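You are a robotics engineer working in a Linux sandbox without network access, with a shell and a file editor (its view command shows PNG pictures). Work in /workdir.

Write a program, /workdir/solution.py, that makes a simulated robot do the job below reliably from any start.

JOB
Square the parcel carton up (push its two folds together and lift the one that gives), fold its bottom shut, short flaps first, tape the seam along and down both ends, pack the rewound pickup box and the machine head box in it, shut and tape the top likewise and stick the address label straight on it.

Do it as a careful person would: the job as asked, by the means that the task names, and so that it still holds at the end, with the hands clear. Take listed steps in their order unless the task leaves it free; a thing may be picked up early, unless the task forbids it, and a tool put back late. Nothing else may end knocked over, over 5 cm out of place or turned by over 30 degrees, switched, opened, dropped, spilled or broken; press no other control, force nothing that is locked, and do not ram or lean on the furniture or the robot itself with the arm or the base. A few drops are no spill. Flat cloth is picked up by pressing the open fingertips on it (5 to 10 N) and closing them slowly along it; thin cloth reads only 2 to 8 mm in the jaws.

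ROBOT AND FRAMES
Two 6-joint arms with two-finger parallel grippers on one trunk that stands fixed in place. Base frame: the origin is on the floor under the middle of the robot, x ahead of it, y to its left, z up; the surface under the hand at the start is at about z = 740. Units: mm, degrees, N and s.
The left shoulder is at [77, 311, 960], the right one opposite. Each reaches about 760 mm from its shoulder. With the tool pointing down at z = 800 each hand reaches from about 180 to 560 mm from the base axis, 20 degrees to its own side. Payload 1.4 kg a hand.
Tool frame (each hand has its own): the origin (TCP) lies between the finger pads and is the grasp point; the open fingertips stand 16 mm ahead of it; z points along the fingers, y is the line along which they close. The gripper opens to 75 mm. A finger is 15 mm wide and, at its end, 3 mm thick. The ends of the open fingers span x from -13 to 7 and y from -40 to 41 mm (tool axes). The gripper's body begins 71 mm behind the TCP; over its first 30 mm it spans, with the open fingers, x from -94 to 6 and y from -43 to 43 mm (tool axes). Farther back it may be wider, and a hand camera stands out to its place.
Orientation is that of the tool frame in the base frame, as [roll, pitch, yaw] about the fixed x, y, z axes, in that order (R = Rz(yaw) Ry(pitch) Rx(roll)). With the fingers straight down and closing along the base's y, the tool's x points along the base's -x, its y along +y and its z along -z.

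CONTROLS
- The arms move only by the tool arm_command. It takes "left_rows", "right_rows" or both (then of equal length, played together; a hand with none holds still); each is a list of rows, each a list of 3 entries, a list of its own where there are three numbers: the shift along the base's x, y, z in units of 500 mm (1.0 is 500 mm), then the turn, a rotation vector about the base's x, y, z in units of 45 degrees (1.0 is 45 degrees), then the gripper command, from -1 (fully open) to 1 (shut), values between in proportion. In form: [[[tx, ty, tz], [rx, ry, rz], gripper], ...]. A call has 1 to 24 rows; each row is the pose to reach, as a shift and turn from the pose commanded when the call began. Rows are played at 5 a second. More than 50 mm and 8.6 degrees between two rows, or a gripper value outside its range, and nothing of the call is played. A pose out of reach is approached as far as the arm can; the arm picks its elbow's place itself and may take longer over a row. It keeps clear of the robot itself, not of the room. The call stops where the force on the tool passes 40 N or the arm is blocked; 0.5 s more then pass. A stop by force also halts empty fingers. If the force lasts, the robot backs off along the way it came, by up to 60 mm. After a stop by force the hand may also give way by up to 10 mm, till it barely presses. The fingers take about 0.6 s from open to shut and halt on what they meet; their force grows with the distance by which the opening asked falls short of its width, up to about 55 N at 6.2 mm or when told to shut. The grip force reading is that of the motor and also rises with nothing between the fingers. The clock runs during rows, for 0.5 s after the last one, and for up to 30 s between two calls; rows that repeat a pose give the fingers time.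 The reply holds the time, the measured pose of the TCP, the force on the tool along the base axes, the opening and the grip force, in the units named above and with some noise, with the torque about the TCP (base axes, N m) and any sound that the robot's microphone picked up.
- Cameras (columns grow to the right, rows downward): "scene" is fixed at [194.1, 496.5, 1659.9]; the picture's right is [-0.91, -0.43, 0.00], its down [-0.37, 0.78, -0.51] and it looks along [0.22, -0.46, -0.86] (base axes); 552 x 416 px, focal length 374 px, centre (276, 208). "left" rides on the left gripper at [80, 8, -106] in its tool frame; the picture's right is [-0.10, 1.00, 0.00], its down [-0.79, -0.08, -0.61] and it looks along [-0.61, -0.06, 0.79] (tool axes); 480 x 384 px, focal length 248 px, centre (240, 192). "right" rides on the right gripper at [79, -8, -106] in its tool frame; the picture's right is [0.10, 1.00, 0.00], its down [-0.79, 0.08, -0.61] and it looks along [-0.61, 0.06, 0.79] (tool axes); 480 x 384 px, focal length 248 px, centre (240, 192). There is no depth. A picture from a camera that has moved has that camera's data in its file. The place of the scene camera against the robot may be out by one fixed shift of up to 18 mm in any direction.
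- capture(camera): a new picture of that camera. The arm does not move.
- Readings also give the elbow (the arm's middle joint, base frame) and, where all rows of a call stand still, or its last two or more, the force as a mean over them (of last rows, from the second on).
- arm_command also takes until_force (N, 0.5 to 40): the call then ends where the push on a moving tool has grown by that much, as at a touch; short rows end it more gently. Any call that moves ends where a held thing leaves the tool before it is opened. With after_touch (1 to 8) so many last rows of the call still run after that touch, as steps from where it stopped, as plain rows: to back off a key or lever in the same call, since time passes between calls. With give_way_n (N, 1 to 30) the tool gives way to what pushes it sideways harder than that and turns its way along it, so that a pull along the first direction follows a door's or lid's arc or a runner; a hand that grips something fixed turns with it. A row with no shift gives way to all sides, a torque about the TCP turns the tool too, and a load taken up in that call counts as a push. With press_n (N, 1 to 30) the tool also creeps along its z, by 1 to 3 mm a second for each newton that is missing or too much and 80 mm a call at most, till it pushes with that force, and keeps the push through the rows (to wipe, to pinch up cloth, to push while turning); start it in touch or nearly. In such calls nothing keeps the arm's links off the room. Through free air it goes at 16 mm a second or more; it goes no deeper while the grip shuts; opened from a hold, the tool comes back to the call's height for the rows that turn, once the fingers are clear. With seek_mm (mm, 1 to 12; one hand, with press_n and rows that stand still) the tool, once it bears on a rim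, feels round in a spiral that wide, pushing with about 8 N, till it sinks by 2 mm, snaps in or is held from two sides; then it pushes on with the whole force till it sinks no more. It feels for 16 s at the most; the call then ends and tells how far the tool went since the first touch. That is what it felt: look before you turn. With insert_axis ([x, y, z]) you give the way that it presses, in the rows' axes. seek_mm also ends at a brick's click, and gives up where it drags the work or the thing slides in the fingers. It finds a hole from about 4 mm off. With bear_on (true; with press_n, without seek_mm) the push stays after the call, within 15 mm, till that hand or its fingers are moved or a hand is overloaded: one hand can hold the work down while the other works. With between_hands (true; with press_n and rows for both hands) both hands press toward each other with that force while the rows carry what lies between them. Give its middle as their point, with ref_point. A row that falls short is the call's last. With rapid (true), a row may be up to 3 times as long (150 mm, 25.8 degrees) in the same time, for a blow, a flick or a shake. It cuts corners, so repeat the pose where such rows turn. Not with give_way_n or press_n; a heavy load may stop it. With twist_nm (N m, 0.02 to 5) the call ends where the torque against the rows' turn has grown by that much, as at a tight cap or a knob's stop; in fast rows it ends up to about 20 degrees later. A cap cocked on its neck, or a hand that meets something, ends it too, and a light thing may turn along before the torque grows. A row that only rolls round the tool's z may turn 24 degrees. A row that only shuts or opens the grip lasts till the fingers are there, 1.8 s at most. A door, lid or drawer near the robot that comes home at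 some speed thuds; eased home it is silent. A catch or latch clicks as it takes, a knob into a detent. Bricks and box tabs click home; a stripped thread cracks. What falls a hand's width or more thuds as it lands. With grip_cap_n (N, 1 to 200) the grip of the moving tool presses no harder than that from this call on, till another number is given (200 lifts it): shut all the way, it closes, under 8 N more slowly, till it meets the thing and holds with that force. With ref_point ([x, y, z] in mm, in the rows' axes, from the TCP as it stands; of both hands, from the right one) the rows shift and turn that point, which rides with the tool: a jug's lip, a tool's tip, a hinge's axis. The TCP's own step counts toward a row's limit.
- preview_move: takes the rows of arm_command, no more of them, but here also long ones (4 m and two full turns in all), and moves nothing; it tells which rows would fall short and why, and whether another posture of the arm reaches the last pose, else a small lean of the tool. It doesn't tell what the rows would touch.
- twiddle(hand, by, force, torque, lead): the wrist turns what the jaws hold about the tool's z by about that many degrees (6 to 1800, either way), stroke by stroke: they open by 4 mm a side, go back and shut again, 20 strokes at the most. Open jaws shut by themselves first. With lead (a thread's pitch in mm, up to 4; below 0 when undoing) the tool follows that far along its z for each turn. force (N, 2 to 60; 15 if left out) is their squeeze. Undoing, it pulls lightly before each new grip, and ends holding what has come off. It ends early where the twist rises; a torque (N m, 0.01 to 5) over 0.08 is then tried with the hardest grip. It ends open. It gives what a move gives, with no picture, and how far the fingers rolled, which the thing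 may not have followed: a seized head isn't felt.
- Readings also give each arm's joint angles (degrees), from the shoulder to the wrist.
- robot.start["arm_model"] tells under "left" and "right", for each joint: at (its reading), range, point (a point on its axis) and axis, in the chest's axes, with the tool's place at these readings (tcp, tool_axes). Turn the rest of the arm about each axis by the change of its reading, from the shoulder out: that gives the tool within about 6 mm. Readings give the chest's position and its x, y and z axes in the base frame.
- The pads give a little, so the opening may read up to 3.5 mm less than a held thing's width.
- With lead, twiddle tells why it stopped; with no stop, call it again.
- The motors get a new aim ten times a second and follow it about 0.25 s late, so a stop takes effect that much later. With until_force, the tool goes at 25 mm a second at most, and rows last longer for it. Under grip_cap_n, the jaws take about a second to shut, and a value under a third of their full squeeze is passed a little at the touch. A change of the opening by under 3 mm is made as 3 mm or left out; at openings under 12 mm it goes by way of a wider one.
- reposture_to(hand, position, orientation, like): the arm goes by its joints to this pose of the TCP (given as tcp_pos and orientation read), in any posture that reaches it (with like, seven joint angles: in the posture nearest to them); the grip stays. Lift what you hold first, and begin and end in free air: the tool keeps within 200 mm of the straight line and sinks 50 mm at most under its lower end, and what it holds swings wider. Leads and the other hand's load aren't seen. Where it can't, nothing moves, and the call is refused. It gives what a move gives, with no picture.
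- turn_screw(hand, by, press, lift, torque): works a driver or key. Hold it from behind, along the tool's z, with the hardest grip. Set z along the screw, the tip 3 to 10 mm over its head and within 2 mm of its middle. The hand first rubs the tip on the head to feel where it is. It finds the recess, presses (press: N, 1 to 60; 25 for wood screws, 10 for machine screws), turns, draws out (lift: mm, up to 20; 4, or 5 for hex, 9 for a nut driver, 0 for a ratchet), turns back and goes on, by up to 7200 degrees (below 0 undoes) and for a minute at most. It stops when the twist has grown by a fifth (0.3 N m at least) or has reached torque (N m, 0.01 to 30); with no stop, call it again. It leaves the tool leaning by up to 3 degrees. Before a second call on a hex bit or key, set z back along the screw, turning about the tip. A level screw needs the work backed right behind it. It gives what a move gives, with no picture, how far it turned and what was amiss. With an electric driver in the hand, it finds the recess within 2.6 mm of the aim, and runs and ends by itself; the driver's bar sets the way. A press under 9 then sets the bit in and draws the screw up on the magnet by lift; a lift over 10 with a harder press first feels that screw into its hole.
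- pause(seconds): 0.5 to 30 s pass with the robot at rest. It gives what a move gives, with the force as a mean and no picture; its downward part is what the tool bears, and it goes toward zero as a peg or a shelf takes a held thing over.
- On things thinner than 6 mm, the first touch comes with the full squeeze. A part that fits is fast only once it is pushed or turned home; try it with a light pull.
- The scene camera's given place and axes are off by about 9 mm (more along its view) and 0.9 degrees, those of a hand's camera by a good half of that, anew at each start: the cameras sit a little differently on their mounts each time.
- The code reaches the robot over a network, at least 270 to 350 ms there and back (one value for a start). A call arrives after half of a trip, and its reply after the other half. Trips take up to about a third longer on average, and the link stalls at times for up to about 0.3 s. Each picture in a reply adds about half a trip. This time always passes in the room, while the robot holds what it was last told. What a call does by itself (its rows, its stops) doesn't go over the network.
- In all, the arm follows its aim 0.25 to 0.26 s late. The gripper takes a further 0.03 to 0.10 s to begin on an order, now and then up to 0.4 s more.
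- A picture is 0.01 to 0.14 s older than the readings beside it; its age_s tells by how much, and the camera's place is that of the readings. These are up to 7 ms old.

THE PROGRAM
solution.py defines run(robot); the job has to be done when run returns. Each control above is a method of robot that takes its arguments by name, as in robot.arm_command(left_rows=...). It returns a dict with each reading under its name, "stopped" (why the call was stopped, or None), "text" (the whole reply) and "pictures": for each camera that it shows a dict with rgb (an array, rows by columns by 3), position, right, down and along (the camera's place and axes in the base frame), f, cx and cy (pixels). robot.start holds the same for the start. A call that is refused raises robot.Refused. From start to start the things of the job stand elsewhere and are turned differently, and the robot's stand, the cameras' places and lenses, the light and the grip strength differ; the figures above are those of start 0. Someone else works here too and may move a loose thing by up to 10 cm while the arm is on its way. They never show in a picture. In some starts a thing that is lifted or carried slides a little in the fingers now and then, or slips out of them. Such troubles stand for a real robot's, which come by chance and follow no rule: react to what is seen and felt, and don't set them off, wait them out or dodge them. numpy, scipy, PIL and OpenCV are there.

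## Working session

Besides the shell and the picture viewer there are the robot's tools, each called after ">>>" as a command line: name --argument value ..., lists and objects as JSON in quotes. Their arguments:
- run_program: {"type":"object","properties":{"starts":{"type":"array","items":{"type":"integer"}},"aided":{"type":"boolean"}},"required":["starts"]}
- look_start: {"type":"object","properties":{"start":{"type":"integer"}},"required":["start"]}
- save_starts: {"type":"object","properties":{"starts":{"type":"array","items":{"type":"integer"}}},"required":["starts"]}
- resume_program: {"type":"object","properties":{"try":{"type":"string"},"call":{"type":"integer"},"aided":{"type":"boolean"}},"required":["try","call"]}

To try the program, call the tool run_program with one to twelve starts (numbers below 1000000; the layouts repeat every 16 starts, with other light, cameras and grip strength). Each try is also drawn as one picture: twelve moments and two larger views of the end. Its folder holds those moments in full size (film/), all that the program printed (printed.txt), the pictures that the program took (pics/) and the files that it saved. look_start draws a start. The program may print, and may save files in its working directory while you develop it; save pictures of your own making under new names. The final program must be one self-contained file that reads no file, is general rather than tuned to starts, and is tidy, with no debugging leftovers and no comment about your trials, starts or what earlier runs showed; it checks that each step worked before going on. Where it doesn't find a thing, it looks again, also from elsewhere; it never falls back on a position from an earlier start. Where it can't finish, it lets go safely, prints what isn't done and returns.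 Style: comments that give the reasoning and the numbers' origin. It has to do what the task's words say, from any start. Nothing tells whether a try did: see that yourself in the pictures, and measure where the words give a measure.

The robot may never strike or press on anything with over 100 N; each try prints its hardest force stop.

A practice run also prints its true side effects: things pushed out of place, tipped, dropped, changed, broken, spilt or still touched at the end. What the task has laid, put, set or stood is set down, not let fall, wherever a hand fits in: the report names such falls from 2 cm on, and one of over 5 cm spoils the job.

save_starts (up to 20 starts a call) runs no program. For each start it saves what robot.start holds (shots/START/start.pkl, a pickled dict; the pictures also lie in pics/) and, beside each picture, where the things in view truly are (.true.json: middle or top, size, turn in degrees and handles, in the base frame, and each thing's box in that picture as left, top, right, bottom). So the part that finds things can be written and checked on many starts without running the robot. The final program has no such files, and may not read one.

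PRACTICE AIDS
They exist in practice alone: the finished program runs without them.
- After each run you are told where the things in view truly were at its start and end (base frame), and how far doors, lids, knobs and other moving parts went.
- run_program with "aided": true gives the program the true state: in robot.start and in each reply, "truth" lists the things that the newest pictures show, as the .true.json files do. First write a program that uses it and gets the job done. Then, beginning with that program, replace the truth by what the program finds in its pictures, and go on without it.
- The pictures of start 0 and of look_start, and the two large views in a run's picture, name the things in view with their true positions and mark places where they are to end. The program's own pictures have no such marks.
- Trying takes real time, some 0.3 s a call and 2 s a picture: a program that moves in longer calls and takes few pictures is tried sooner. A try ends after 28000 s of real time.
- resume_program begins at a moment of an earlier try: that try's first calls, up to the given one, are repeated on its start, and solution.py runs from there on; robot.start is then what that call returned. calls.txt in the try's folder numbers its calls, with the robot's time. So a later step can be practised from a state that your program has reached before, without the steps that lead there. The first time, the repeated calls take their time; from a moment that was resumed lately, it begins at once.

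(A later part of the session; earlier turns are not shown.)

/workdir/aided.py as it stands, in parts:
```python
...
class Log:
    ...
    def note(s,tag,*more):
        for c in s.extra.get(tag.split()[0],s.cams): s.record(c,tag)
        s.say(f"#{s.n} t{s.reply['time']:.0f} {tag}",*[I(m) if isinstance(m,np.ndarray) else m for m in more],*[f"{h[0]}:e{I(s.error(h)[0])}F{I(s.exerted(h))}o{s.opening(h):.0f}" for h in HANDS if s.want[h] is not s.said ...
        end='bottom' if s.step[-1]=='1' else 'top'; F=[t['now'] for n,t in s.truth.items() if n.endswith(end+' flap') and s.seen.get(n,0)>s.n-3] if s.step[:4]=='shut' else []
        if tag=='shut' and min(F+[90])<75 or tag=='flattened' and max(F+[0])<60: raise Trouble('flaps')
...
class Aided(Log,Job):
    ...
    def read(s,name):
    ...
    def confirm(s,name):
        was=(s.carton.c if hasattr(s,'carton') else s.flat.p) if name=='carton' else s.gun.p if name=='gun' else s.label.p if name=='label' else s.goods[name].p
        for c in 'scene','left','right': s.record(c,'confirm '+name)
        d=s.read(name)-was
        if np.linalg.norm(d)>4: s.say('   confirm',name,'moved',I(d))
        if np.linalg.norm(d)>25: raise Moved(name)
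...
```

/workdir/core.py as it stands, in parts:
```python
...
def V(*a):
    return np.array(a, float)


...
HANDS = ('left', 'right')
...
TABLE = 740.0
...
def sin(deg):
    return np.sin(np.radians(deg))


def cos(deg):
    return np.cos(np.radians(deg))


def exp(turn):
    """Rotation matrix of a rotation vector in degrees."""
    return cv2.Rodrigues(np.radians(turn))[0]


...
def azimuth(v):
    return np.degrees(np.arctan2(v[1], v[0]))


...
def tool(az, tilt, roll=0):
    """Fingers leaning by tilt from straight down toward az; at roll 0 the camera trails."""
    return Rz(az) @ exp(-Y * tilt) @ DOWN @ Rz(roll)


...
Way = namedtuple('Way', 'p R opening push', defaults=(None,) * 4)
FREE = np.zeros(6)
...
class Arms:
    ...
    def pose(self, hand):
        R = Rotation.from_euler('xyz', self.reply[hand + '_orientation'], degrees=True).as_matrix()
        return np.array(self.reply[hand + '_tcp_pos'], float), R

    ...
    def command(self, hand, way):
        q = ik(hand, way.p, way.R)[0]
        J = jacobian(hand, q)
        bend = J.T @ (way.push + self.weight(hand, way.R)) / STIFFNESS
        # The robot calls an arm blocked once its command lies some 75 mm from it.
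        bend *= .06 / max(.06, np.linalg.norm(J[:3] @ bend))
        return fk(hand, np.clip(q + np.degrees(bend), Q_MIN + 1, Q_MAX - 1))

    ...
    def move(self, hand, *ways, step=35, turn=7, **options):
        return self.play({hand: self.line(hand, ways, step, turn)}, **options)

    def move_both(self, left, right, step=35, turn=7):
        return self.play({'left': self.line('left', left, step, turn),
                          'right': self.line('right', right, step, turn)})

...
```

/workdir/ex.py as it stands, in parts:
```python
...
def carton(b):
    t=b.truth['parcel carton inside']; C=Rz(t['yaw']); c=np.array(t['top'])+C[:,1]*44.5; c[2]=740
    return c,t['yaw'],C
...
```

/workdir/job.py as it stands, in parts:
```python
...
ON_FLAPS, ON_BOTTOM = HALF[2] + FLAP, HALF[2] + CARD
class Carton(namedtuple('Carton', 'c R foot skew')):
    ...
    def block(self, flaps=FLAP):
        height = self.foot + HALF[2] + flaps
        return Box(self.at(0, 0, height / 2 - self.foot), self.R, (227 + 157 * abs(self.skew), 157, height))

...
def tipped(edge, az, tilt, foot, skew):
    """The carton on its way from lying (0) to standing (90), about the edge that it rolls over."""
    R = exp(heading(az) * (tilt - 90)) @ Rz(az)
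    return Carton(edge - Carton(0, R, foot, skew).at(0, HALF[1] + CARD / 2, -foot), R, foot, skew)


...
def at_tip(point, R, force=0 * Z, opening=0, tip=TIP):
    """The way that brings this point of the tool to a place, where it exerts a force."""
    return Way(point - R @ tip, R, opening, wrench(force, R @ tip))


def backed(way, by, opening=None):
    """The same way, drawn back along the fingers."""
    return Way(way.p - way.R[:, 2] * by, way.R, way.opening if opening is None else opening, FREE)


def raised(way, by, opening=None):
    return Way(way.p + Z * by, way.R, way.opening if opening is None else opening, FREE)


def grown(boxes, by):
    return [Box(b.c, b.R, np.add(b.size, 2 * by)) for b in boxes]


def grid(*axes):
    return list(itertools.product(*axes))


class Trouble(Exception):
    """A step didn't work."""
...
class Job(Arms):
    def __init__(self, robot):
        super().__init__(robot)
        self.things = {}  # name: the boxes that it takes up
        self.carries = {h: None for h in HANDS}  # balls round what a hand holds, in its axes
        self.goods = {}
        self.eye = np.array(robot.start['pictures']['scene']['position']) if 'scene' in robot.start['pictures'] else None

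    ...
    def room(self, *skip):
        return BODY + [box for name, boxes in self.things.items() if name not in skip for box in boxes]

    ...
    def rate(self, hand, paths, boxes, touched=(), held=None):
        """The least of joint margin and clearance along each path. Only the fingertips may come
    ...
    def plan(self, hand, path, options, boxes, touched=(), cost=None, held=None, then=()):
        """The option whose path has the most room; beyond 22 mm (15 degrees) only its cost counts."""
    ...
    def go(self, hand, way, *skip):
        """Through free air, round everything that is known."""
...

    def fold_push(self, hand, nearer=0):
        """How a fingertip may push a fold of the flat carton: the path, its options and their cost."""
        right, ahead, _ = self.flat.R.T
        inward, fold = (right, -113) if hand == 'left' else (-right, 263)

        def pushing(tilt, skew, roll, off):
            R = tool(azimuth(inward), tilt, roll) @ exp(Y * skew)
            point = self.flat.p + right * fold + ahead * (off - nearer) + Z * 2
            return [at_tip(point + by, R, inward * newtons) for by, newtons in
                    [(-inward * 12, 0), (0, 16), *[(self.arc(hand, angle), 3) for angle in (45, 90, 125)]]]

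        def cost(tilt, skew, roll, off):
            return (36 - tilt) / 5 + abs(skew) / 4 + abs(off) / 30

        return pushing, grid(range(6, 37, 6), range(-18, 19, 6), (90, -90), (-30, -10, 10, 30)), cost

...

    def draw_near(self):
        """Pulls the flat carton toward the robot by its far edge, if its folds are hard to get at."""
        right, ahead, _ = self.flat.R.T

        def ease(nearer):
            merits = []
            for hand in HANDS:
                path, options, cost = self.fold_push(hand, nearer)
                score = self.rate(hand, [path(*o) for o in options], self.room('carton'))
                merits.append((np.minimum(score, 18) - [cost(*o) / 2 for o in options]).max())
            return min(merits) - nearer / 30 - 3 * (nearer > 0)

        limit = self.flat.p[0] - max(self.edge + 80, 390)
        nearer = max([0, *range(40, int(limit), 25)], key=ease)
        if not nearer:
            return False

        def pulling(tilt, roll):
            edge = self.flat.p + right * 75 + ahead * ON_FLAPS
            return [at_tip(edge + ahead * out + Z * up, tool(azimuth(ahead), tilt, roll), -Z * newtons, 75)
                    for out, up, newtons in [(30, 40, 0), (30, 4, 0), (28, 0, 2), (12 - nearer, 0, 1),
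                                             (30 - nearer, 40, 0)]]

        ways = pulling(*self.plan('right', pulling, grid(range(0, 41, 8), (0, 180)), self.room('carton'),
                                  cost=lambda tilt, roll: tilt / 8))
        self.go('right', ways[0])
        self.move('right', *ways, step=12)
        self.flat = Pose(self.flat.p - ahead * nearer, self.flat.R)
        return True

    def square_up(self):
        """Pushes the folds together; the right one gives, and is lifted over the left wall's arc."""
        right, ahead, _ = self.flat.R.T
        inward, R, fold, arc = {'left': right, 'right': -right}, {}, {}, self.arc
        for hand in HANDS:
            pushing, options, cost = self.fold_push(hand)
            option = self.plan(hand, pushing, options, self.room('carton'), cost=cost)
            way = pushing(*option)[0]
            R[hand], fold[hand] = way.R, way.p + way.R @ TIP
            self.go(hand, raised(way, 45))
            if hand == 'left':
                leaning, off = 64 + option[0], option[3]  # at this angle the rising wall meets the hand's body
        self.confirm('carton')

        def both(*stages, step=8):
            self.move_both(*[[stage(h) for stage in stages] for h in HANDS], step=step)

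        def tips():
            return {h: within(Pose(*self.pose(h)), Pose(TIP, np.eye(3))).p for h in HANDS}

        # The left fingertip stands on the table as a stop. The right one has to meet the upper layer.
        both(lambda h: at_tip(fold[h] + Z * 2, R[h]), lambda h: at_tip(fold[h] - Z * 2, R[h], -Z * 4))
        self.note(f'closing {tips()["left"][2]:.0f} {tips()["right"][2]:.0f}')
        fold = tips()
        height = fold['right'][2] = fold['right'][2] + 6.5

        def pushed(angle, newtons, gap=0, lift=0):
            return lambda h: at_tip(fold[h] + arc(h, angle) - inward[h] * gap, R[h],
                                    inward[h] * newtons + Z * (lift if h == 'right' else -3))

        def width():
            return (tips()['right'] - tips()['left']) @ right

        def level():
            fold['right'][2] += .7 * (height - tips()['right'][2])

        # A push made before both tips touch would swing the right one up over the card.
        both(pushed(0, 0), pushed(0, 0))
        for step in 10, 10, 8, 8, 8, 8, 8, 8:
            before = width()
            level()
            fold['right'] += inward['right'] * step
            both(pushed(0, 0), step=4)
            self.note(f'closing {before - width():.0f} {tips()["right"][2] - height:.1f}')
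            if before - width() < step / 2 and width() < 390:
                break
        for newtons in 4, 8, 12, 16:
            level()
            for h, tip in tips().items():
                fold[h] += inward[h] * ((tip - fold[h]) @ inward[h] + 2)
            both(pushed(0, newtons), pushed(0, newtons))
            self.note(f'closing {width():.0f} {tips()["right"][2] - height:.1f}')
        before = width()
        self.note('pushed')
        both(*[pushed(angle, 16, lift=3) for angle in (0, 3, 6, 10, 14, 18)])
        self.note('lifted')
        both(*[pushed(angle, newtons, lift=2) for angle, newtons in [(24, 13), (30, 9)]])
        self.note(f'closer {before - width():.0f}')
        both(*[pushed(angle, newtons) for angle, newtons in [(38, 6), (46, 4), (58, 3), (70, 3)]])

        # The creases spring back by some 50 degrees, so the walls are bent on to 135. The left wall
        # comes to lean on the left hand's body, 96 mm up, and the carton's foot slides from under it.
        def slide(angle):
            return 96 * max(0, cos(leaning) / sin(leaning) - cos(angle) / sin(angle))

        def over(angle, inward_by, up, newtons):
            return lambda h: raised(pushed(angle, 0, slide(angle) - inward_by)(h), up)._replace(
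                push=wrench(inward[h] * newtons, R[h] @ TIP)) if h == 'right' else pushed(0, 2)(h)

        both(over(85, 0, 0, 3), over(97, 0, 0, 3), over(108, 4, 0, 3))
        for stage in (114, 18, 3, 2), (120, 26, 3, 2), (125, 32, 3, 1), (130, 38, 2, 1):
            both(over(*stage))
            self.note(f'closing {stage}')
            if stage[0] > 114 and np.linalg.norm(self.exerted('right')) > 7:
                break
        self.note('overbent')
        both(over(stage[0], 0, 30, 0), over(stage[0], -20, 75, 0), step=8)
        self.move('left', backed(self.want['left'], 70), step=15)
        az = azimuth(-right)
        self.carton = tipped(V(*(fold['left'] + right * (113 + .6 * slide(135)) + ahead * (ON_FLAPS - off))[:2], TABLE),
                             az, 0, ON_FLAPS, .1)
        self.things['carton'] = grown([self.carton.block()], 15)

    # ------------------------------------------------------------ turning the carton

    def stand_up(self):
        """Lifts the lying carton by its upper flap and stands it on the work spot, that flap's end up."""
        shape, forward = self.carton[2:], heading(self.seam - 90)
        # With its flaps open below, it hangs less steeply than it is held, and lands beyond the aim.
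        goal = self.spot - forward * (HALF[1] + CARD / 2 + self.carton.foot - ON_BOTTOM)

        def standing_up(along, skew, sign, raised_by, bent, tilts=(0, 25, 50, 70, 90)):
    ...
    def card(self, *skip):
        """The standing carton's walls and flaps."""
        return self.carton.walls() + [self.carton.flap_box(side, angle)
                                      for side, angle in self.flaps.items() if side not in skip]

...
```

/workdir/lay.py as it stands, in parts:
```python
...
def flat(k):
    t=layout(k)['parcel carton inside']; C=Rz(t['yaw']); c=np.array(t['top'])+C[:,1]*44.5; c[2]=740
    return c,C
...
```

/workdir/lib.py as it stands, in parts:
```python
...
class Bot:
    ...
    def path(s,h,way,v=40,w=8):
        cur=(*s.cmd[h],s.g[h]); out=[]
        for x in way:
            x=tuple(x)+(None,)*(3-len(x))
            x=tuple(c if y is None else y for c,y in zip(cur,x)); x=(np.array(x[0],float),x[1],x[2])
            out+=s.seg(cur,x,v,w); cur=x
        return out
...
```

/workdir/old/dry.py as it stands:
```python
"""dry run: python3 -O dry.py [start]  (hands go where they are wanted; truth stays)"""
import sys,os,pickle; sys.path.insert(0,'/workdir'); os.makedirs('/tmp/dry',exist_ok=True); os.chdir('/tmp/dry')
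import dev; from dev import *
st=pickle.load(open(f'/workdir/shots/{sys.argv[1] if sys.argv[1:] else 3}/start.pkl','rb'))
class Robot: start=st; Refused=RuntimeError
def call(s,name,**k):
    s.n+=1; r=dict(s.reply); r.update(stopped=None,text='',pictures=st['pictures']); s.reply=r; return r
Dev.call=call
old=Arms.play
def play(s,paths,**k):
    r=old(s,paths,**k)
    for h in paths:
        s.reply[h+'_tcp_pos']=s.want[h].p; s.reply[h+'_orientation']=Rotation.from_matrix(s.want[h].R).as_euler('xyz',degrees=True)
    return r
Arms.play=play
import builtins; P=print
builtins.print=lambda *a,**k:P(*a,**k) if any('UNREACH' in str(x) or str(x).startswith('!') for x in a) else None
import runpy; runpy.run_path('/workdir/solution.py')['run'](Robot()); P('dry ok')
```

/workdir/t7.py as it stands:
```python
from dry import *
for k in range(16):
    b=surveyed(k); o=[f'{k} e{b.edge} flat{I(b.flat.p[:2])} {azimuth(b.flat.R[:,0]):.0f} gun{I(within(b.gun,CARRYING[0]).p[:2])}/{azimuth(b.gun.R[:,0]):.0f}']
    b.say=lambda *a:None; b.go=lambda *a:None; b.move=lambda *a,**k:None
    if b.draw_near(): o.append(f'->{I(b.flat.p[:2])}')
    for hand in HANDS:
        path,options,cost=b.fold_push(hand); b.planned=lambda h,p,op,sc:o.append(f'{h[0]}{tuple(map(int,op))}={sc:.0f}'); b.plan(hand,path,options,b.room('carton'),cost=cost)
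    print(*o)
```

```bash
cd /workdir; python3 - <<'E'
s=open('core.py').read()
s=s.replace("bend *= .06 / max(.06, np.linalg.norm(J[:3] @ bend))","bend *= self.stretch / max(self.stretch, np.linalg.norm(J[:3] @ bend))")
s=s.replace('''    def __init__(self, robot):
        self.robot, self.reply''','''    stretch = .06

    def __init__(self, robot):
        self.robot, self.reply''')
open('core.py','w').write(s)
s=open('job.py').read()
open('old/job10.py','w').write(s)
a=s.index("    def fold_push(self")
b=s.index("    def draw_near(self)")
s=s[:a]+'''    def fold_way(self, hand, option, fold, angle, newtons=0, down=0, gap=0):
        """A fingertip at a fold of the lying carton, once the walls stand at this angle. Up to 90 degrees
        the hands share the way. The left one is shut; the right one has the fold between its fingers."""
        (tilt, skew, roll, _), right = option, self.flat.R[:, 0]
        inward, shared = right * (1 if hand == 'left' else -1), 70 * (1 - cos(min(angle, 90)))
        if hand == 'left':
            tilt, opening = tilt + (42 - tilt) * np.clip((angle - 30) / 60, 0, 1), 0
        else:
            fold = fold + (right * (cos(angle) - 1) + Z * (sin(angle) - sin(2) * (angle > 2))) * 150
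            opening = np.interp(angle, (30, 70), (18, 32))
        R = tool(azimuth(inward), tilt, roll) @ exp(Y * skew)
        return at_tip(fold + right * shared - inward * gap, R, inward * newtons - Z * down, opening,
                      V(0, -opening / 2 * np.sign(R[2, 1]), 16))

    def fold_push(self, hand, nearer=0):
        """How a fingertip may push a fold of the flat carton: the path, its options and their cost."""
        right, ahead, _ = self.flat.R.T

        def pushing(*option):
            fold = self.flat.p + right * (-113 if hand == 'left' else 263) + ahead * (option[3] - nearer) + Z * 3
            return [self.fold_way(hand, option, fold, angle, gap=gap) for angle, gap in
                    [(0, 28), (45, 0), (90, 0), (135, 0)]]

        def cost(tilt, skew, roll, off):
            return abs(tilt - (24 if hand == 'left' else 32)) / 2 + abs(skew) / 1.5 + abs(off) / 15

        return pushing, grid(range(8, 41, 4), range(-18, 19, 6), (90, -90), (-30, -15, 0, 15)), cost

'''+s[b:]
a=s.index("    def square_up(self)")
b=s.index("    # ------------------------------------------------------------ turning the carton")
s=s[:a]+'''    def square_up(self):
        """Pushes the folds together and lifts the right one, which gives."""
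        right, ahead, _ = self.flat.R.T
        inward, option, fold = {'left': right, 'right': -right}, {}, {}
        for hand in HANDS:
            pushing, options, cost = self.fold_push(hand)
            option[hand] = self.plan(hand, pushing, options, self.room('carton', 'board'), self.things['board'], cost)
            way = pushing(*option[hand])[0]
            fold[hand] = way.p - self.fold_way(hand, option[hand], 0 * Z, 0).p + inward[hand] * 16 * (hand == 'left')
            self.go(hand, raised(way, 45))
        self.confirm('carton')

        def both(*stages, step=8):
            """Stages: the walls' angle, the push, and how hard the right hand bears down."""
            self.move_both(*[[self.fold_way(h, option[h], fold[h], angle, newtons, down if h == 'right' else 4)
                              for angle, newtons, down in stages] for h in HANDS], step=step)

        def tips():
            return {h: self.pose(h)[0] + self.pose(h)[1] @ V(0, -self.want[h].opening / 2 * np.sign(self.want[h].R[2, 1]), 16)
                    for h in HANDS}

        def width():
            return np.linalg.norm(tips()['right'] - tips()['left'])

        def level():
            fold['right'][2] += .7 * (height - tips()['right'][2])

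        # The left fingertip stands on the table, against the lower layer. The right one has to meet the
        # upper layer, 9 to 12 mm up: only so has the push a lever, of 5 mm, on the creases.
        both((0, 0, 0))
        for h in HANDS:
            fold[h][2] = TABLE - 2
        both((0, 0, 4))
        self.note(f'closing {tips()["left"][2]:.0f} {tips()["right"][2]:.0f}')
        fold = tips()
        height = fold['right'][2] = fold['right'][2] + self.above - 3 * sin(option['right'][0])
        both((0, 0, 0), (0, 0, 0))
        # A push made before both tips touch would swing the right one up over the card.
        for step in 12, 12, 10, 8, 8, 8, 8, 8, 8:
            before = width()
            level()
            fold['right'] += inward['right'] * step
            both((0, 0, 0), step=4)
            self.note(f'closing {width():.0f} {tips()["right"][2] - height:.1f}')
            if before - width() < step / 2 and width() < 390:
                break
        self.stretch = .11
        for newtons in self.ramp:
            if newtons < 10:
                level()
            for h, tip in tips().items():
                fold[h] += inward[h] * ((tip - fold[h]) @ inward[h] + 2)
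            both((0, newtons, 0), (0, newtons, 0))
            self.note(f'closing {newtons} {width():.0f} {tips()["right"][2] - height:.1f}')
        before = width()
        for angles in (3, 6, 10), (14, 18), (22, 26):
            both(*[(angle, newtons, -1) for angle in angles])
            self.note(f'closing lift {before - width():.0f}')
            if before - width() > 7:
                break
        else:
            raise Trouble('the carton has not opened')
        both(*[(angle, newtons, 0) for angle, newtons in [(34, 9), (44, 5), (58, 4), (72, 3)]])
        self.stretch = .06
        self.note('opened')

        # The creases spring back by 47 degrees, so the walls are bent on to their stop at 135. The left hand
        # has to make way for that; the right one bears down, so that the table holds the carton.
        both((84, 3, 2), (92, 3, 8))
        self.note('upright')
        self.move('left', Way(push=FREE))
        self.move('left', backed(self.want['left'], 25), Way(self.want['left'].p - right * 70 + Z * 150), step=25)
        self.note('left away')
        for stages in [(100, 3, 8), (110, 2, 8)], [(120, 1.5, 8), (128, 1, 8)], [(137, 1, 10)]:
            self.move('right', *[self.fold_way('right', option['right'], fold['right'], *stage) for stage in stages], step=8)
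            self.note('overbent')
        last = [self.fold_way('right', option['right'], fold['right'], angle) for angle in (125, 105, 85)]
        self.move('right', *[raised(way, up) for way, up in zip(last, (5, 12, 25))], raised(last[-1], 60), step=12)
        self.carton = tipped(V(*(fold['left'] + right * 183 + ahead * (ON_FLAPS - option['left'][3]))[:2], TABLE),
                             azimuth(-right), 0, ON_FLAPS, -.15)
        self.things['carton'] = grown([self.carton.block()], 15)

    above, ramp = 10.3, (4, 8, 13, 17, 21)

'''+s[b:]
s=s.replace("score = self.rate(hand, [path(*o) for o in options], self.room('carton'))","score = self.rate(hand, [path(*o) for o in options], self.room('carton', 'board'), self.things['board'])")
open('job.py','w').write(s)
E
sed -i "s/b.plan(hand,path,options,b.room('carton'),cost=cost)/b.plan(hand,path,options,b.room('carton','board'),b.things['board'],cost=cost)/; s/    if b.draw_near()/    b.take_gun=lambda *a:None; b.put_gun=lambda g:b.things.update(gun=gun_boxes(g)); b.turn_gun()\n    if b.draw_near()/" t7.py; python3 t7.py
```

```text
Traceback (most recent call last):
  File "/workdir/t7.py", line 3, in <module>
    b=surveyed(k); o=[f'{k} e{b.edge} flat{I(b.flat.p[:2])} {azimuth(b.flat.R[:,0]):.0f} gun{I(within(b.gun,CARRYING[0]).p[:2])}/{azimuth(b.gun.R[:,0]):.0f}']
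  File "/workdir/dry.py", line 39, in surveyed
    b=Dry(setup(k,'dry2')); b.glance=lambda *a,**k:None; b.park=lambda *a:None; b.survey(); del b.park; b.choose_spot(); return b
                                                                                ~~~~~~~~^^
  File "/workdir/dry.py", line 33, in survey
    import aided; aided.KNOWN='/tmp/dry/known'; super().survey(); aided.KNOWN='/workdir/known'
                                                ~~~~~~~~~~~~~~^^
  File "/workdir/aided.py", line 80, in survey
    for p in P: s.show_fingers(h,V(*p)); s.record('scene','fingers '+h); s.record(h,'fingers '+h)
                ~~~~~~~~~~~~~~^^^^^^^^^
  File "/workdir/job.py", line 243, in show_fingers
    self.go(hand, showing(*option)[0])
    ~~~~~~~^^^^^^^^^^^^^^^^^^^^^^^^^^^
  File "/workdir/job.py", line 198, in go
    raise Trouble(f'the {hand} hand finds no free way')
job.Trouble: the left hand finds no free way
```

```bash
cd /workdir; ls; wc -l core.py job.py aided.py dry.py
```

```text
__pycache__
aided.py
core.py
dev.py
dry.py
dry.sh
ex.py
gun.py
job.py
kin.py
known
lay.py
lib.py
old
pics
recs.py
runs
scan.py
shots
show.sh
solution.py
sq.py
start0
sv.py
t.py
t2.py
t3.py
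t4.py
t5.py
t6.py
t7.py
t8.py
tab.py
tools.py
v
  431 core.py
 1057 job.py
  139 aided.py
   41 dry.py
 1668 total
```

```bash
cd /workdir; cat core.py
```

```text
import functools
import itertools
import re
from collections import namedtuple

import cv2
import numpy as np
from scipy.optimize import least_squares
from scipy.sparse.csgraph import dijkstra
from scipy.spatial.transform import Rotation


# ---------------------------------------------------------------- geometry

def V(*a):
    return np.array(a, float)


X, Y, Z = np.eye(3)
HANDS = ('left', 'right')
OTHER = {'left': 'right', 'right': 'left'}
TABLE = 740.0


def unit(v):
    return np.asarray(v, float) / np.linalg.norm(v)


def sin(deg):
    return np.sin(np.radians(deg))


def cos(deg):
    return np.cos(np.radians(deg))


def exp(turn):
    """Rotation matrix of a rotation vector in degrees."""
    return cv2.Rodrigues(np.radians(turn))[0]


def log(R):
    return np.degrees(Rotation.from_matrix(R).as_rotvec())


def Rz(deg):
    return exp(Z * deg)


def heading(deg):
    return V(cos(deg), sin(deg), 0)


def azimuth(v):
    return np.degrees(np.arctan2(v[1], v[0]))


def wrap(deg, period=360):
    return (deg + period / 2) % period - period / 2


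def cross(a, b):
    return V(a[1] * b[2] - a[2] * b[1], a[2] * b[0] - a[0] * b[2], a[0] * b[1] - a[1] * b[0])


def frame(z, x):
    """Axes with this z, and x as near to the given one as can be."""
    z = unit(z)
    x = unit(x - z * (x @ z))
    return np.array([x, cross(z, x), z]).T


def blend(A, B, t):
    return exp(log(B @ A.T) * t) @ A


DOWN = frame(-Z, -X)


def tool(az, tilt, roll=0):
    """Fingers leaning by tilt from straight down toward az; at roll 0 the camera trails."""
    return Rz(az) @ exp(-Y * tilt) @ DOWN @ Rz(roll)


Box = namedtuple('Box', 'c R size')


def box_distance(P, box):
    d = np.abs((P - box.c) @ box.R) - np.asarray(box.size) / 2
    return np.linalg.norm(np.maximum(d, 0), axis=-1) + np.minimum(d.max(-1), 0)


# ---------------------------------------------------------------- the arms

# Link lengths and joint ranges as robot.start["arm_model"] gives them.
BASE = {'left': V(60, 300, 960), 'right': V(60, -300, 960)}
UPPER, FORE, WRIST, CRANK = 264.0, 252.2, 74.0, 13.76
HAND = V(44, 0, 166.3)
Q_MIN, Q_MAX = V(-140, -88, 2, -88, -88, -118), V(140, 118, 175, 88, 88, 118)
# Each joint is a spring (N m/rad): torque reading over deflection.
STIFFNESS = V(80, 80, 80, 10, 10, 10)
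TIP = V(0, 0, 16)


def ik(hand, p, R):
    """Joint angles, least margin to a limit (degrees) and points along the links; takes stacks."""
    W = p - R @ HAND - BASE[hand]
    a = np.arctan2(W[..., 1], W[..., 0])
    ca, sa = np.cos(a), np.sin(a)

    def in_plane(v):
        return ca * v[..., 0] + sa * v[..., 1], ca * v[..., 1] - sa * v[..., 0], v[..., 2]

    def point(r, z):
        return BASE[hand] + np.stack([(20 + r) * ca, (20 + r) * sa, z], -1)

    zx, zy, zz = in_plane(R[..., 2])
    xx, xy, xz = in_plane(R[..., 0])
    yaw, pitch = np.arcsin(np.clip(zy, -1, 1)), np.arctan2(-zz, zx)
    cp, sp = np.cos(pitch), np.sin(pitch)
    roll = np.arctan2(np.cos(yaw) * xy - np.sin(yaw) * (xx * cp - xz * sp), -xx * sp - xz * cp)
    r, z = np.hypot(W[..., 0], W[..., 1]) - 20 - WRIST * cp, W[..., 2] + WRIST * sp
    d = np.hypot(r, z)
    bend = np.arccos(np.clip((d * d - UPPER ** 2 - FORE ** 2) / (2 * UPPER * FORE), -1, 1))
    j2 = np.arctan2(r, z) - np.arctan2(FORE * np.sin(bend), UPPER + FORE * np.cos(bend))
    j3 = bend + np.radians(CRANK)
    q = np.degrees(np.stack([a, j2, j3, pitch + np.pi / 2 - j2 - j3, yaw, roll], -1))
    margin = np.minimum(np.minimum(q - Q_MIN, Q_MAX - q).min(-1), (UPPER + FORE - d) / 2)
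    elbow, wrist, last = point(UPPER * np.sin(j2), UPPER * np.cos(j2)), point(r, z), W + BASE[hand]
    motor = last + 55 * np.stack([sp * ca, sp * sa, cp], -1)
    links = np.stack([elbow, .67 * elbow + .33 * wrist, .33 * elbow + .67 * wrist, wrist, last, motor], -2)
    return q, margin, links


def fk(hand, q):
    """TCP and axes at these joint angles; takes stacks."""
    a, j2, j3, j4, yaw, roll = np.moveaxis(q, -1, 0)[..., None]
    fore, pitch = j2 + j3 - CRANK, j2 + j3 + j4 - 90
    out, side = cos(a) * X + sin(a) * Y, cos(a) * Y - sin(a) * X
    ahead, below = cos(pitch) * out - sin(pitch) * Z, -sin(pitch) * out - cos(pitch) * Z
    last = (BASE[hand] + out * (20 + UPPER * sin(j2) + FORE * sin(fore))
            + Z * (UPPER * cos(j2) + FORE * cos(fore)) + WRIST * ahead)
    z, y = cos(yaw) * ahead + sin(yaw) * side, cos(yaw) * side - sin(yaw) * ahead
    x = cos(roll) * below + sin(roll) * y
    R = np.stack([x, np.cross(z, x), z], -1)
    return last + R @ HAND, R


def jacobian(hand, q):
    """Rows: the TCP's shift (m) and turn (rad) for one radian of each joint."""
    p, R = fk(hand, q)
    A, pitch = Rz(q[0]), q[1] + q[2] + q[3] - 90
    shoulder = BASE[hand] + 20 * A[:, 0]
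    elbow = shoulder + A @ V(sin(q[1]), 0, cos(q[1])) * UPPER
    last = p - R @ HAND
    wrist = last - A @ V(cos(pitch), 0, -sin(pitch)) * WRIST
    axes = np.array([Z, A[:, 1], A[:, 1], A[:, 1], A @ V(sin(pitch), 0, cos(pitch)), R[:, 2]])
    points = np.array([BASE[hand], shoulder, elbow, wrist, last, last])
    return np.vstack([np.cross(axes, p - points).T / 1000, axes.T])


def wrench(force, arm=0 * Z):
    """Force (N) and torque (N m) about the TCP, for a force that acts arm (mm) away from it."""
    return np.concatenate([force, cross(arm, force) / 1000])


@functools.lru_cache(None)
def hand_points(hand, opening):
    """Balls (middles in tool axes, radii) that cover the fin-shaped fingers, body and camera."""
    balls = []
    for side in (-1, 1):
        for z, x0, x1, thick in [(15, -7, 6, 3), (0, -17, 7, 4), (-18, -32, 8, 7), (-38, -50, 10, 14),
                                 (-50, -68, 11, 18), (-60, -92, 12, 21), (-70, -92, 12, 21)]:
            for x in np.linspace(x0, x1, 2 + int((x1 - x0) / 30)):
                balls += [(x, side * opening / 2, z, 0), (x, side * (opening / 2 + thick), z, 0)]
    balls += [(x, y, z, 0) for x in (-90, -44, 6) for y in (-43, 0, 43) for z in (-71, -85)]
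    balls += [(-44, 0, -105, 30), (-44, 0, -135, 30), (-72, 0, -95, 18), (10, 0, -110, 8),
              (45, 0, -110, 8), (82, 8 if hand == 'left' else -8, -108, 18)]
    balls = np.array(balls, float)
    return balls[:, :3], balls[:, 3]


def arm_balls(hand, p, R, opening):
    """Balls that cover hand and arm at these poses, their radii, and the joint margin."""
    _, margin, links = ik(hand, p, R)
    P, radii = hand_points(hand, opening)
    P = p[..., None, :] + P @ np.swapaxes(R, -1, -2)
    return np.concatenate([P, links], -2), np.r_[radii, 45, 38, 38, 42, 35, 36], margin


# The robot's own platform and mast, measured in the scene camera's pictures.
BODY = [Box(V(40, 0, 873), np.eye(3), (250, 850, 50)), Box(V(-40, 0, 1300), np.eye(3), (70, 70, 850)),
        *[Box(base - Z * 25, np.eye(3), (130, 130, 110)) for base in BASE.values()]]


def clearance(P, radii, boxes, floor=TABLE):
    """Least distance of each set of balls from the table and the boxes."""
    d = (P[..., 2] - radii).min(-1) - floor
    for box in boxes:
        d = np.minimum(d, (box_distance(P, box) - radii).min(-1))
    return d


def arm_boxes(hand, p, R, opening):
    """The arm as an obstacle for the other one."""
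    links = ik(hand, p, R)[2]
    boxes = [Box(p + R @ V(*c), R, size) for c, size in
             [((-5, 0, -4), (26, opening + 12, 40)), ((-21, 0, -34), (62, opening + 28, 22)),
              ((-41, 0, -58), (104, opening + 42, 28)), ((-44, 0, -85), (100, 86, 30)),
              ((-44, 0, -135), (64, 64, 70)), ((50, 0, -108), (100, 44, 36))]]
    for a, b in (BASE[hand], links[0]), (links[0], links[3]), (links[3], links[4]), (links[4], links[5]):
        boxes.append(Box((a + b) / 2, frame(b - a, V(.3, .5, .8)), (76, 76, np.linalg.norm(b - a) + 60)))
    return boxes


def find_route(hand, start, goal, opening, boxes, held=None):
    """Joint angles along a free way between two postures, or None. A roadmap is searched, and
    only the legs of the shortest way are checked. Near its ends the way may be as tight as they are."""
    def room(q):
        p, R = fk(hand, q)
        P, radii, margin = arm_balls(hand, p, R, opening)
        if held is not None:
            P = np.concatenate([P, p[:, None] + held[0] @ np.swapaxes(R, 1, 2)], 1)
            radii = np.r_[radii, held[1]]
        return np.where(margin > min(3, tightest), clearance(P, radii, boxes), -99), p

    def leg(a, b):
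        return a + (b - a) * np.linspace(0, 1, 2 + int(np.abs(b - a) @ lever / 22))[:, None]

    def free(q):
        d, p = room(q)
        near = [e - 2 + .25 * np.linalg.norm(p - at, axis=1) for e, at in zip(ends, places)]
        return d >= np.minimum(wanted, np.minimum(*near))

    lever = V(8, 8, 7, 4, 3, 2)  # about the mm that the hand moves for a degree of each joint
    tightest = min(ik(hand, *fk(hand, q))[1] for q in (start, goal)) - 1
    ends, places = room(np.array([start, goal]))
    random = np.random.default_rng(0)
    for count, wanted in (0, 25), (100, 25), (100, 12), (400, 12), (400, 5):
        nodes = [start, goal]
        for q in start, goal:
            p, R = fk(hand, q)
            for back, up in itertools.product((0, 40, 90), (0, 40, 90, 160)):
                nodes.append(ik(hand, p - R[:, 2] * back + Z * up, R)[0])
        for share in np.linspace(0, 1, 5 if count else 0):
            q = start + (goal - start) * share
            p, R = fk(hand, q)
            for nearer, up in itertools.product((0, 50, 110, 180), (0, 30, 70, 130, 200)):
                nodes.append(ik(hand, p - heading(q[0]) * nearer + Z * up, R)[0])
        t = random.random((count, 1))
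        around = start + (goal - start) * t + random.normal(size=(count, 6)) * V(18, 18, 22, 22, 20, 25)
        nodes = np.vstack([nodes, around + V(0, -12, -5, 0, 0, 0)])
        keep = free(nodes) & (nodes > Q_MIN).all(1) & (nodes < Q_MAX).all(1)
        keep[:2] = True
        nodes = nodes[keep]
        cost = np.linalg.norm((nodes[:, None] - nodes) * lever, axis=2) + 40
        checked = set()
        for _ in range(40 + count // 2):
            length, before = dijkstra(cost, indices=0, return_predecessors=True)
            if not np.isfinite(length[1]):
                break
            route = [1]
            while route[0]:
                route.insert(0, before[route[0]])
            for i, j in zip(route, route[1:]):
                if (i, j) not in checked and not free(leg(nodes[i], nodes[j])).all():
                    cost[i, j] = cost[j, i] = 0
                    break
                checked.add((i, j))
            else:
                return np.vstack([leg(nodes[i], nodes[j])[1:] for i, j in zip(route, route[1:])])
    return None


# A wanted state of a hand: TCP, axes, opening (mm) and the wrench that it is to exert.
Way = namedtuple('Way', 'p R opening push', defaults=(None,) * 4)
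FREE = np.zeros(6)


def fill(last, way):
    """What a way leaves out stays as it was."""
    return Way(*(a if b is None else b for a, b in zip(last, way)))


class Arms:
    """Plays wanted poses on the robot. The joints are springs, so a push or a carried weight
    is made by commanding each joint beyond its wanted angle by torque / stiffness."""

    stretch = .06

    def __init__(self, robot):
        self.robot, self.reply, self.sounds = robot, robot.start, []
        self.load = {h: (0.0, 0 * Z) for h in HANDS}
        self.sent = {h: self.pose(h) for h in HANDS}
        self.want = {h: Way(*self.pose(h), 75, FREE) for h in HANDS}

    def call(self, name, **args):
        reply = getattr(self.robot, name)(**args)
        if 'left_tcp_pos' in reply:
            self.reply = reply
        self.sounds += re.findall(r'\w+', ' '.join(re.findall(r'heard:(.*)', reply['text'])))
        return reply

    def heard(self, sound):
        """How often this sound has come since it was last asked for."""
        count = self.sounds.count(sound)
        self.sounds = [other for other in self.sounds if other != sound]
        return count

    def pose(self, hand):
        R = Rotation.from_euler('xyz', self.reply[hand + '_orientation'], degrees=True).as_matrix()
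        return np.array(self.reply[hand + '_tcp_pos'], float), R

    def opening(self, hand):
        return self.reply[hand + '_opening']

    def weight(self, hand, R):
        newtons, middle = self.load[hand]
        return wrench(newtons * Z, R @ middle)

    def command(self, hand, way):
        q = ik(hand, way.p, way.R)[0]
        J = jacobian(hand, q)
        bend = J.T @ (way.push + self.weight(hand, way.R)) / STIFFNESS
        # The robot calls an arm blocked once its command lies some 75 mm from it.
        bend *= self.stretch / max(self.stretch, np.linalg.norm(J[:3] @ bend))
        return fk(hand, np.clip(q + np.degrees(bend), Q_MIN + 1, Q_MAX - 1))

    def line(self, hand, ways, step=35, turn=7, start=None):
        """Rows along straight lines through these ways; what a way leaves out stays as it was."""
        rows, last = [], start or self.want[hand]
        for way in ways:
            way = fill(last, way)
            spin = log(way.R @ last.R.T)
            n = int(np.ceil(max(1, np.linalg.norm(way.p - last.p) / step, np.linalg.norm(spin) / turn,
                                np.linalg.norm(way.push[:3] - last.push[:3]) / 2.5)))
            for t in np.arange(1, n + 1) / n:
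                rows.append(Way(last.p + (way.p - last.p) * t, exp(spin * t) @ last.R, way.opening,
                                last.push + (way.push - last.push) * t))
            last = way
        return rows

    def play(self, paths, **options):
        """Plays rows for one hand or both together; returns why it was stopped, or None."""
        paths = {h: list(itertools.accumulate(rows, fill, initial=self.want[h]))[1:] for h, rows in paths.items()}
        n = max(len(rows) for rows in paths.values())
        steps, last = [], dict(self.sent)
        for i in range(n):
            ways = {h: rows[min(i, len(rows) - 1)] for h, rows in paths.items()}
            poses = {h: self.command(h, way) for h, way in ways.items()}
            parts = int(np.ceil(max(max(1, np.linalg.norm(p - last[h][0]) / 48,
                                        np.linalg.norm(log(R @ last[h][1].T)) / 8.3)
                                    for h, (p, R) in poses.items())))
            for t in np.arange(1, parts + 1) / parts:
                steps.append({h: (last[h][0] + (p - last[h][0]) * t, blend(last[h][1], R, t), ways[h])
                              for h, (p, R) in poses.items()})
            last.update(poses)
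        for i in range(0, len(steps), 24):
            chunk = steps[i:i + 24]
            rows = {h + '_rows': self.rows(h, [(*s[h][:2], s[h][2].opening) for s in chunk]) for h in paths}
            reply = self.call('arm_command', **rows, **options)
            for h in paths:
                self.sent[h], self.want[h] = chunk[-1][h][:2], chunk[-1][h][2]
            if reply['stopped'] or 'as far as the arm can' in reply['text']:
                self.recover(paths)
                return reply['stopped'] or 'out of reach'
        return None

    def rows(self, hand, poses):
        p0, R0 = self.sent[hand]
        return [[((p - p0) / 500).tolist(), (log(R @ R0.T) / 45).tolist(), float(np.clip(1 - opening / 37.5, -1, 1))]
                for p, R, opening in poses]

    def reaches(self, hand, ways, then=()):
        """Asks the robot whether its own guard would let the hand take these ways, and then the other
        hand those. Three rows lead there, and don't count."""
        commands = [self.command(hand, fill(self.want[hand], way)) for way in ways[:12]]
        start, goal = ik(hand, *self.sent[hand])[0], ik(hand, *commands[0])[0]
        poses = {hand: list(zip(*fk(hand, start + (goal - start) * V(.25, .5, .75)[:, None]))) + commands}
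        if then:
            other = OTHER[hand]
            poses[other] = [self.sent[other]] * len(poses[hand]) + [self.command(other, way) for way in then]
            poses[hand] += commands[-1:] * len(then)
        try:
            reply = self.call('preview_move', **{h + '_rows': self.rows(h, [(*c, 0) for c in poses[h]]) for h in poses})
        except self.robot.Refused:
            return True
        return all(int(row) <= 3 for row in re.findall(r"row (\d+): the arm would meet", reply['text']))

    def recover(self, hands):
        """After a stop the commanded pose isn't told, so it is set anew to where the hand is."""
        for h in hands:
            p, R = self.pose(h)
            self.sent[h], self.want[h] = (p, R), Way(p, R, self.want[h].opening, FREE)
            try:
                self.call('reposture_to', hand=h, position=self.reply[h + '_tcp_pos'],
                          orientation=self.reply[h + '_orientation'], like=self.reply[h + '_joint angles'])
            except self.robot.Refused:
                # The motors' torque then shows it roughly.
                q = ik(h, p, R)[0]
                felt = np.r_[self.reply[h + '_contact_force'], self.reply[h + '_torque']]
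                self.sent[h] = fk(h, q - np.degrees(jacobian(h, q).T @ felt / STIFFNESS))

    def move(self, hand, *ways, step=35, turn=7, **options):
        return self.play({hand: self.line(hand, ways, step, turn)}, **options)

    def move_both(self, left, right, step=35, turn=7):
        return self.play({'left': self.line('left', left, step, turn),
                          'right': self.line('right', right, step, turn)})

    def shift(self, hand, by, **options):
        return self.move(hand, Way(self.want[hand].p + by), **options)

    def grip(self, hand, opening, **options):
        way = self.want[hand]._replace(opening=opening)
        return self.play({hand: [way] * 3}, **options)

    def error(self, hand):
        """How far the hand is from where it is wanted: shift (mm) and turn (degrees)."""
        (p, R), want = self.pose(hand), self.want[hand]
        return p - want.p, log(R @ want.R.T)

    def exerted(self, hand, point=TIP):
        """The force (N) that the hand exerts at this point of the tool, from the springs' deflection."""
        p, R = self.pose(hand)
        q = ik(hand, p, R)[0]
        J = jacobian(hand, q)
        torque = STIFFNESS * np.radians(ik(hand, *self.sent[hand])[0] - q) - J.T @ self.weight(hand, R)
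        A = J.T @ np.array([wrench(e, R @ point) for e in np.eye(3)]).T
        friction = V(.8, .8, .8, .15, .15, .15)
        return np.linalg.lstsq(A / friction[:, None], torque / friction, rcond=None)[0]
```

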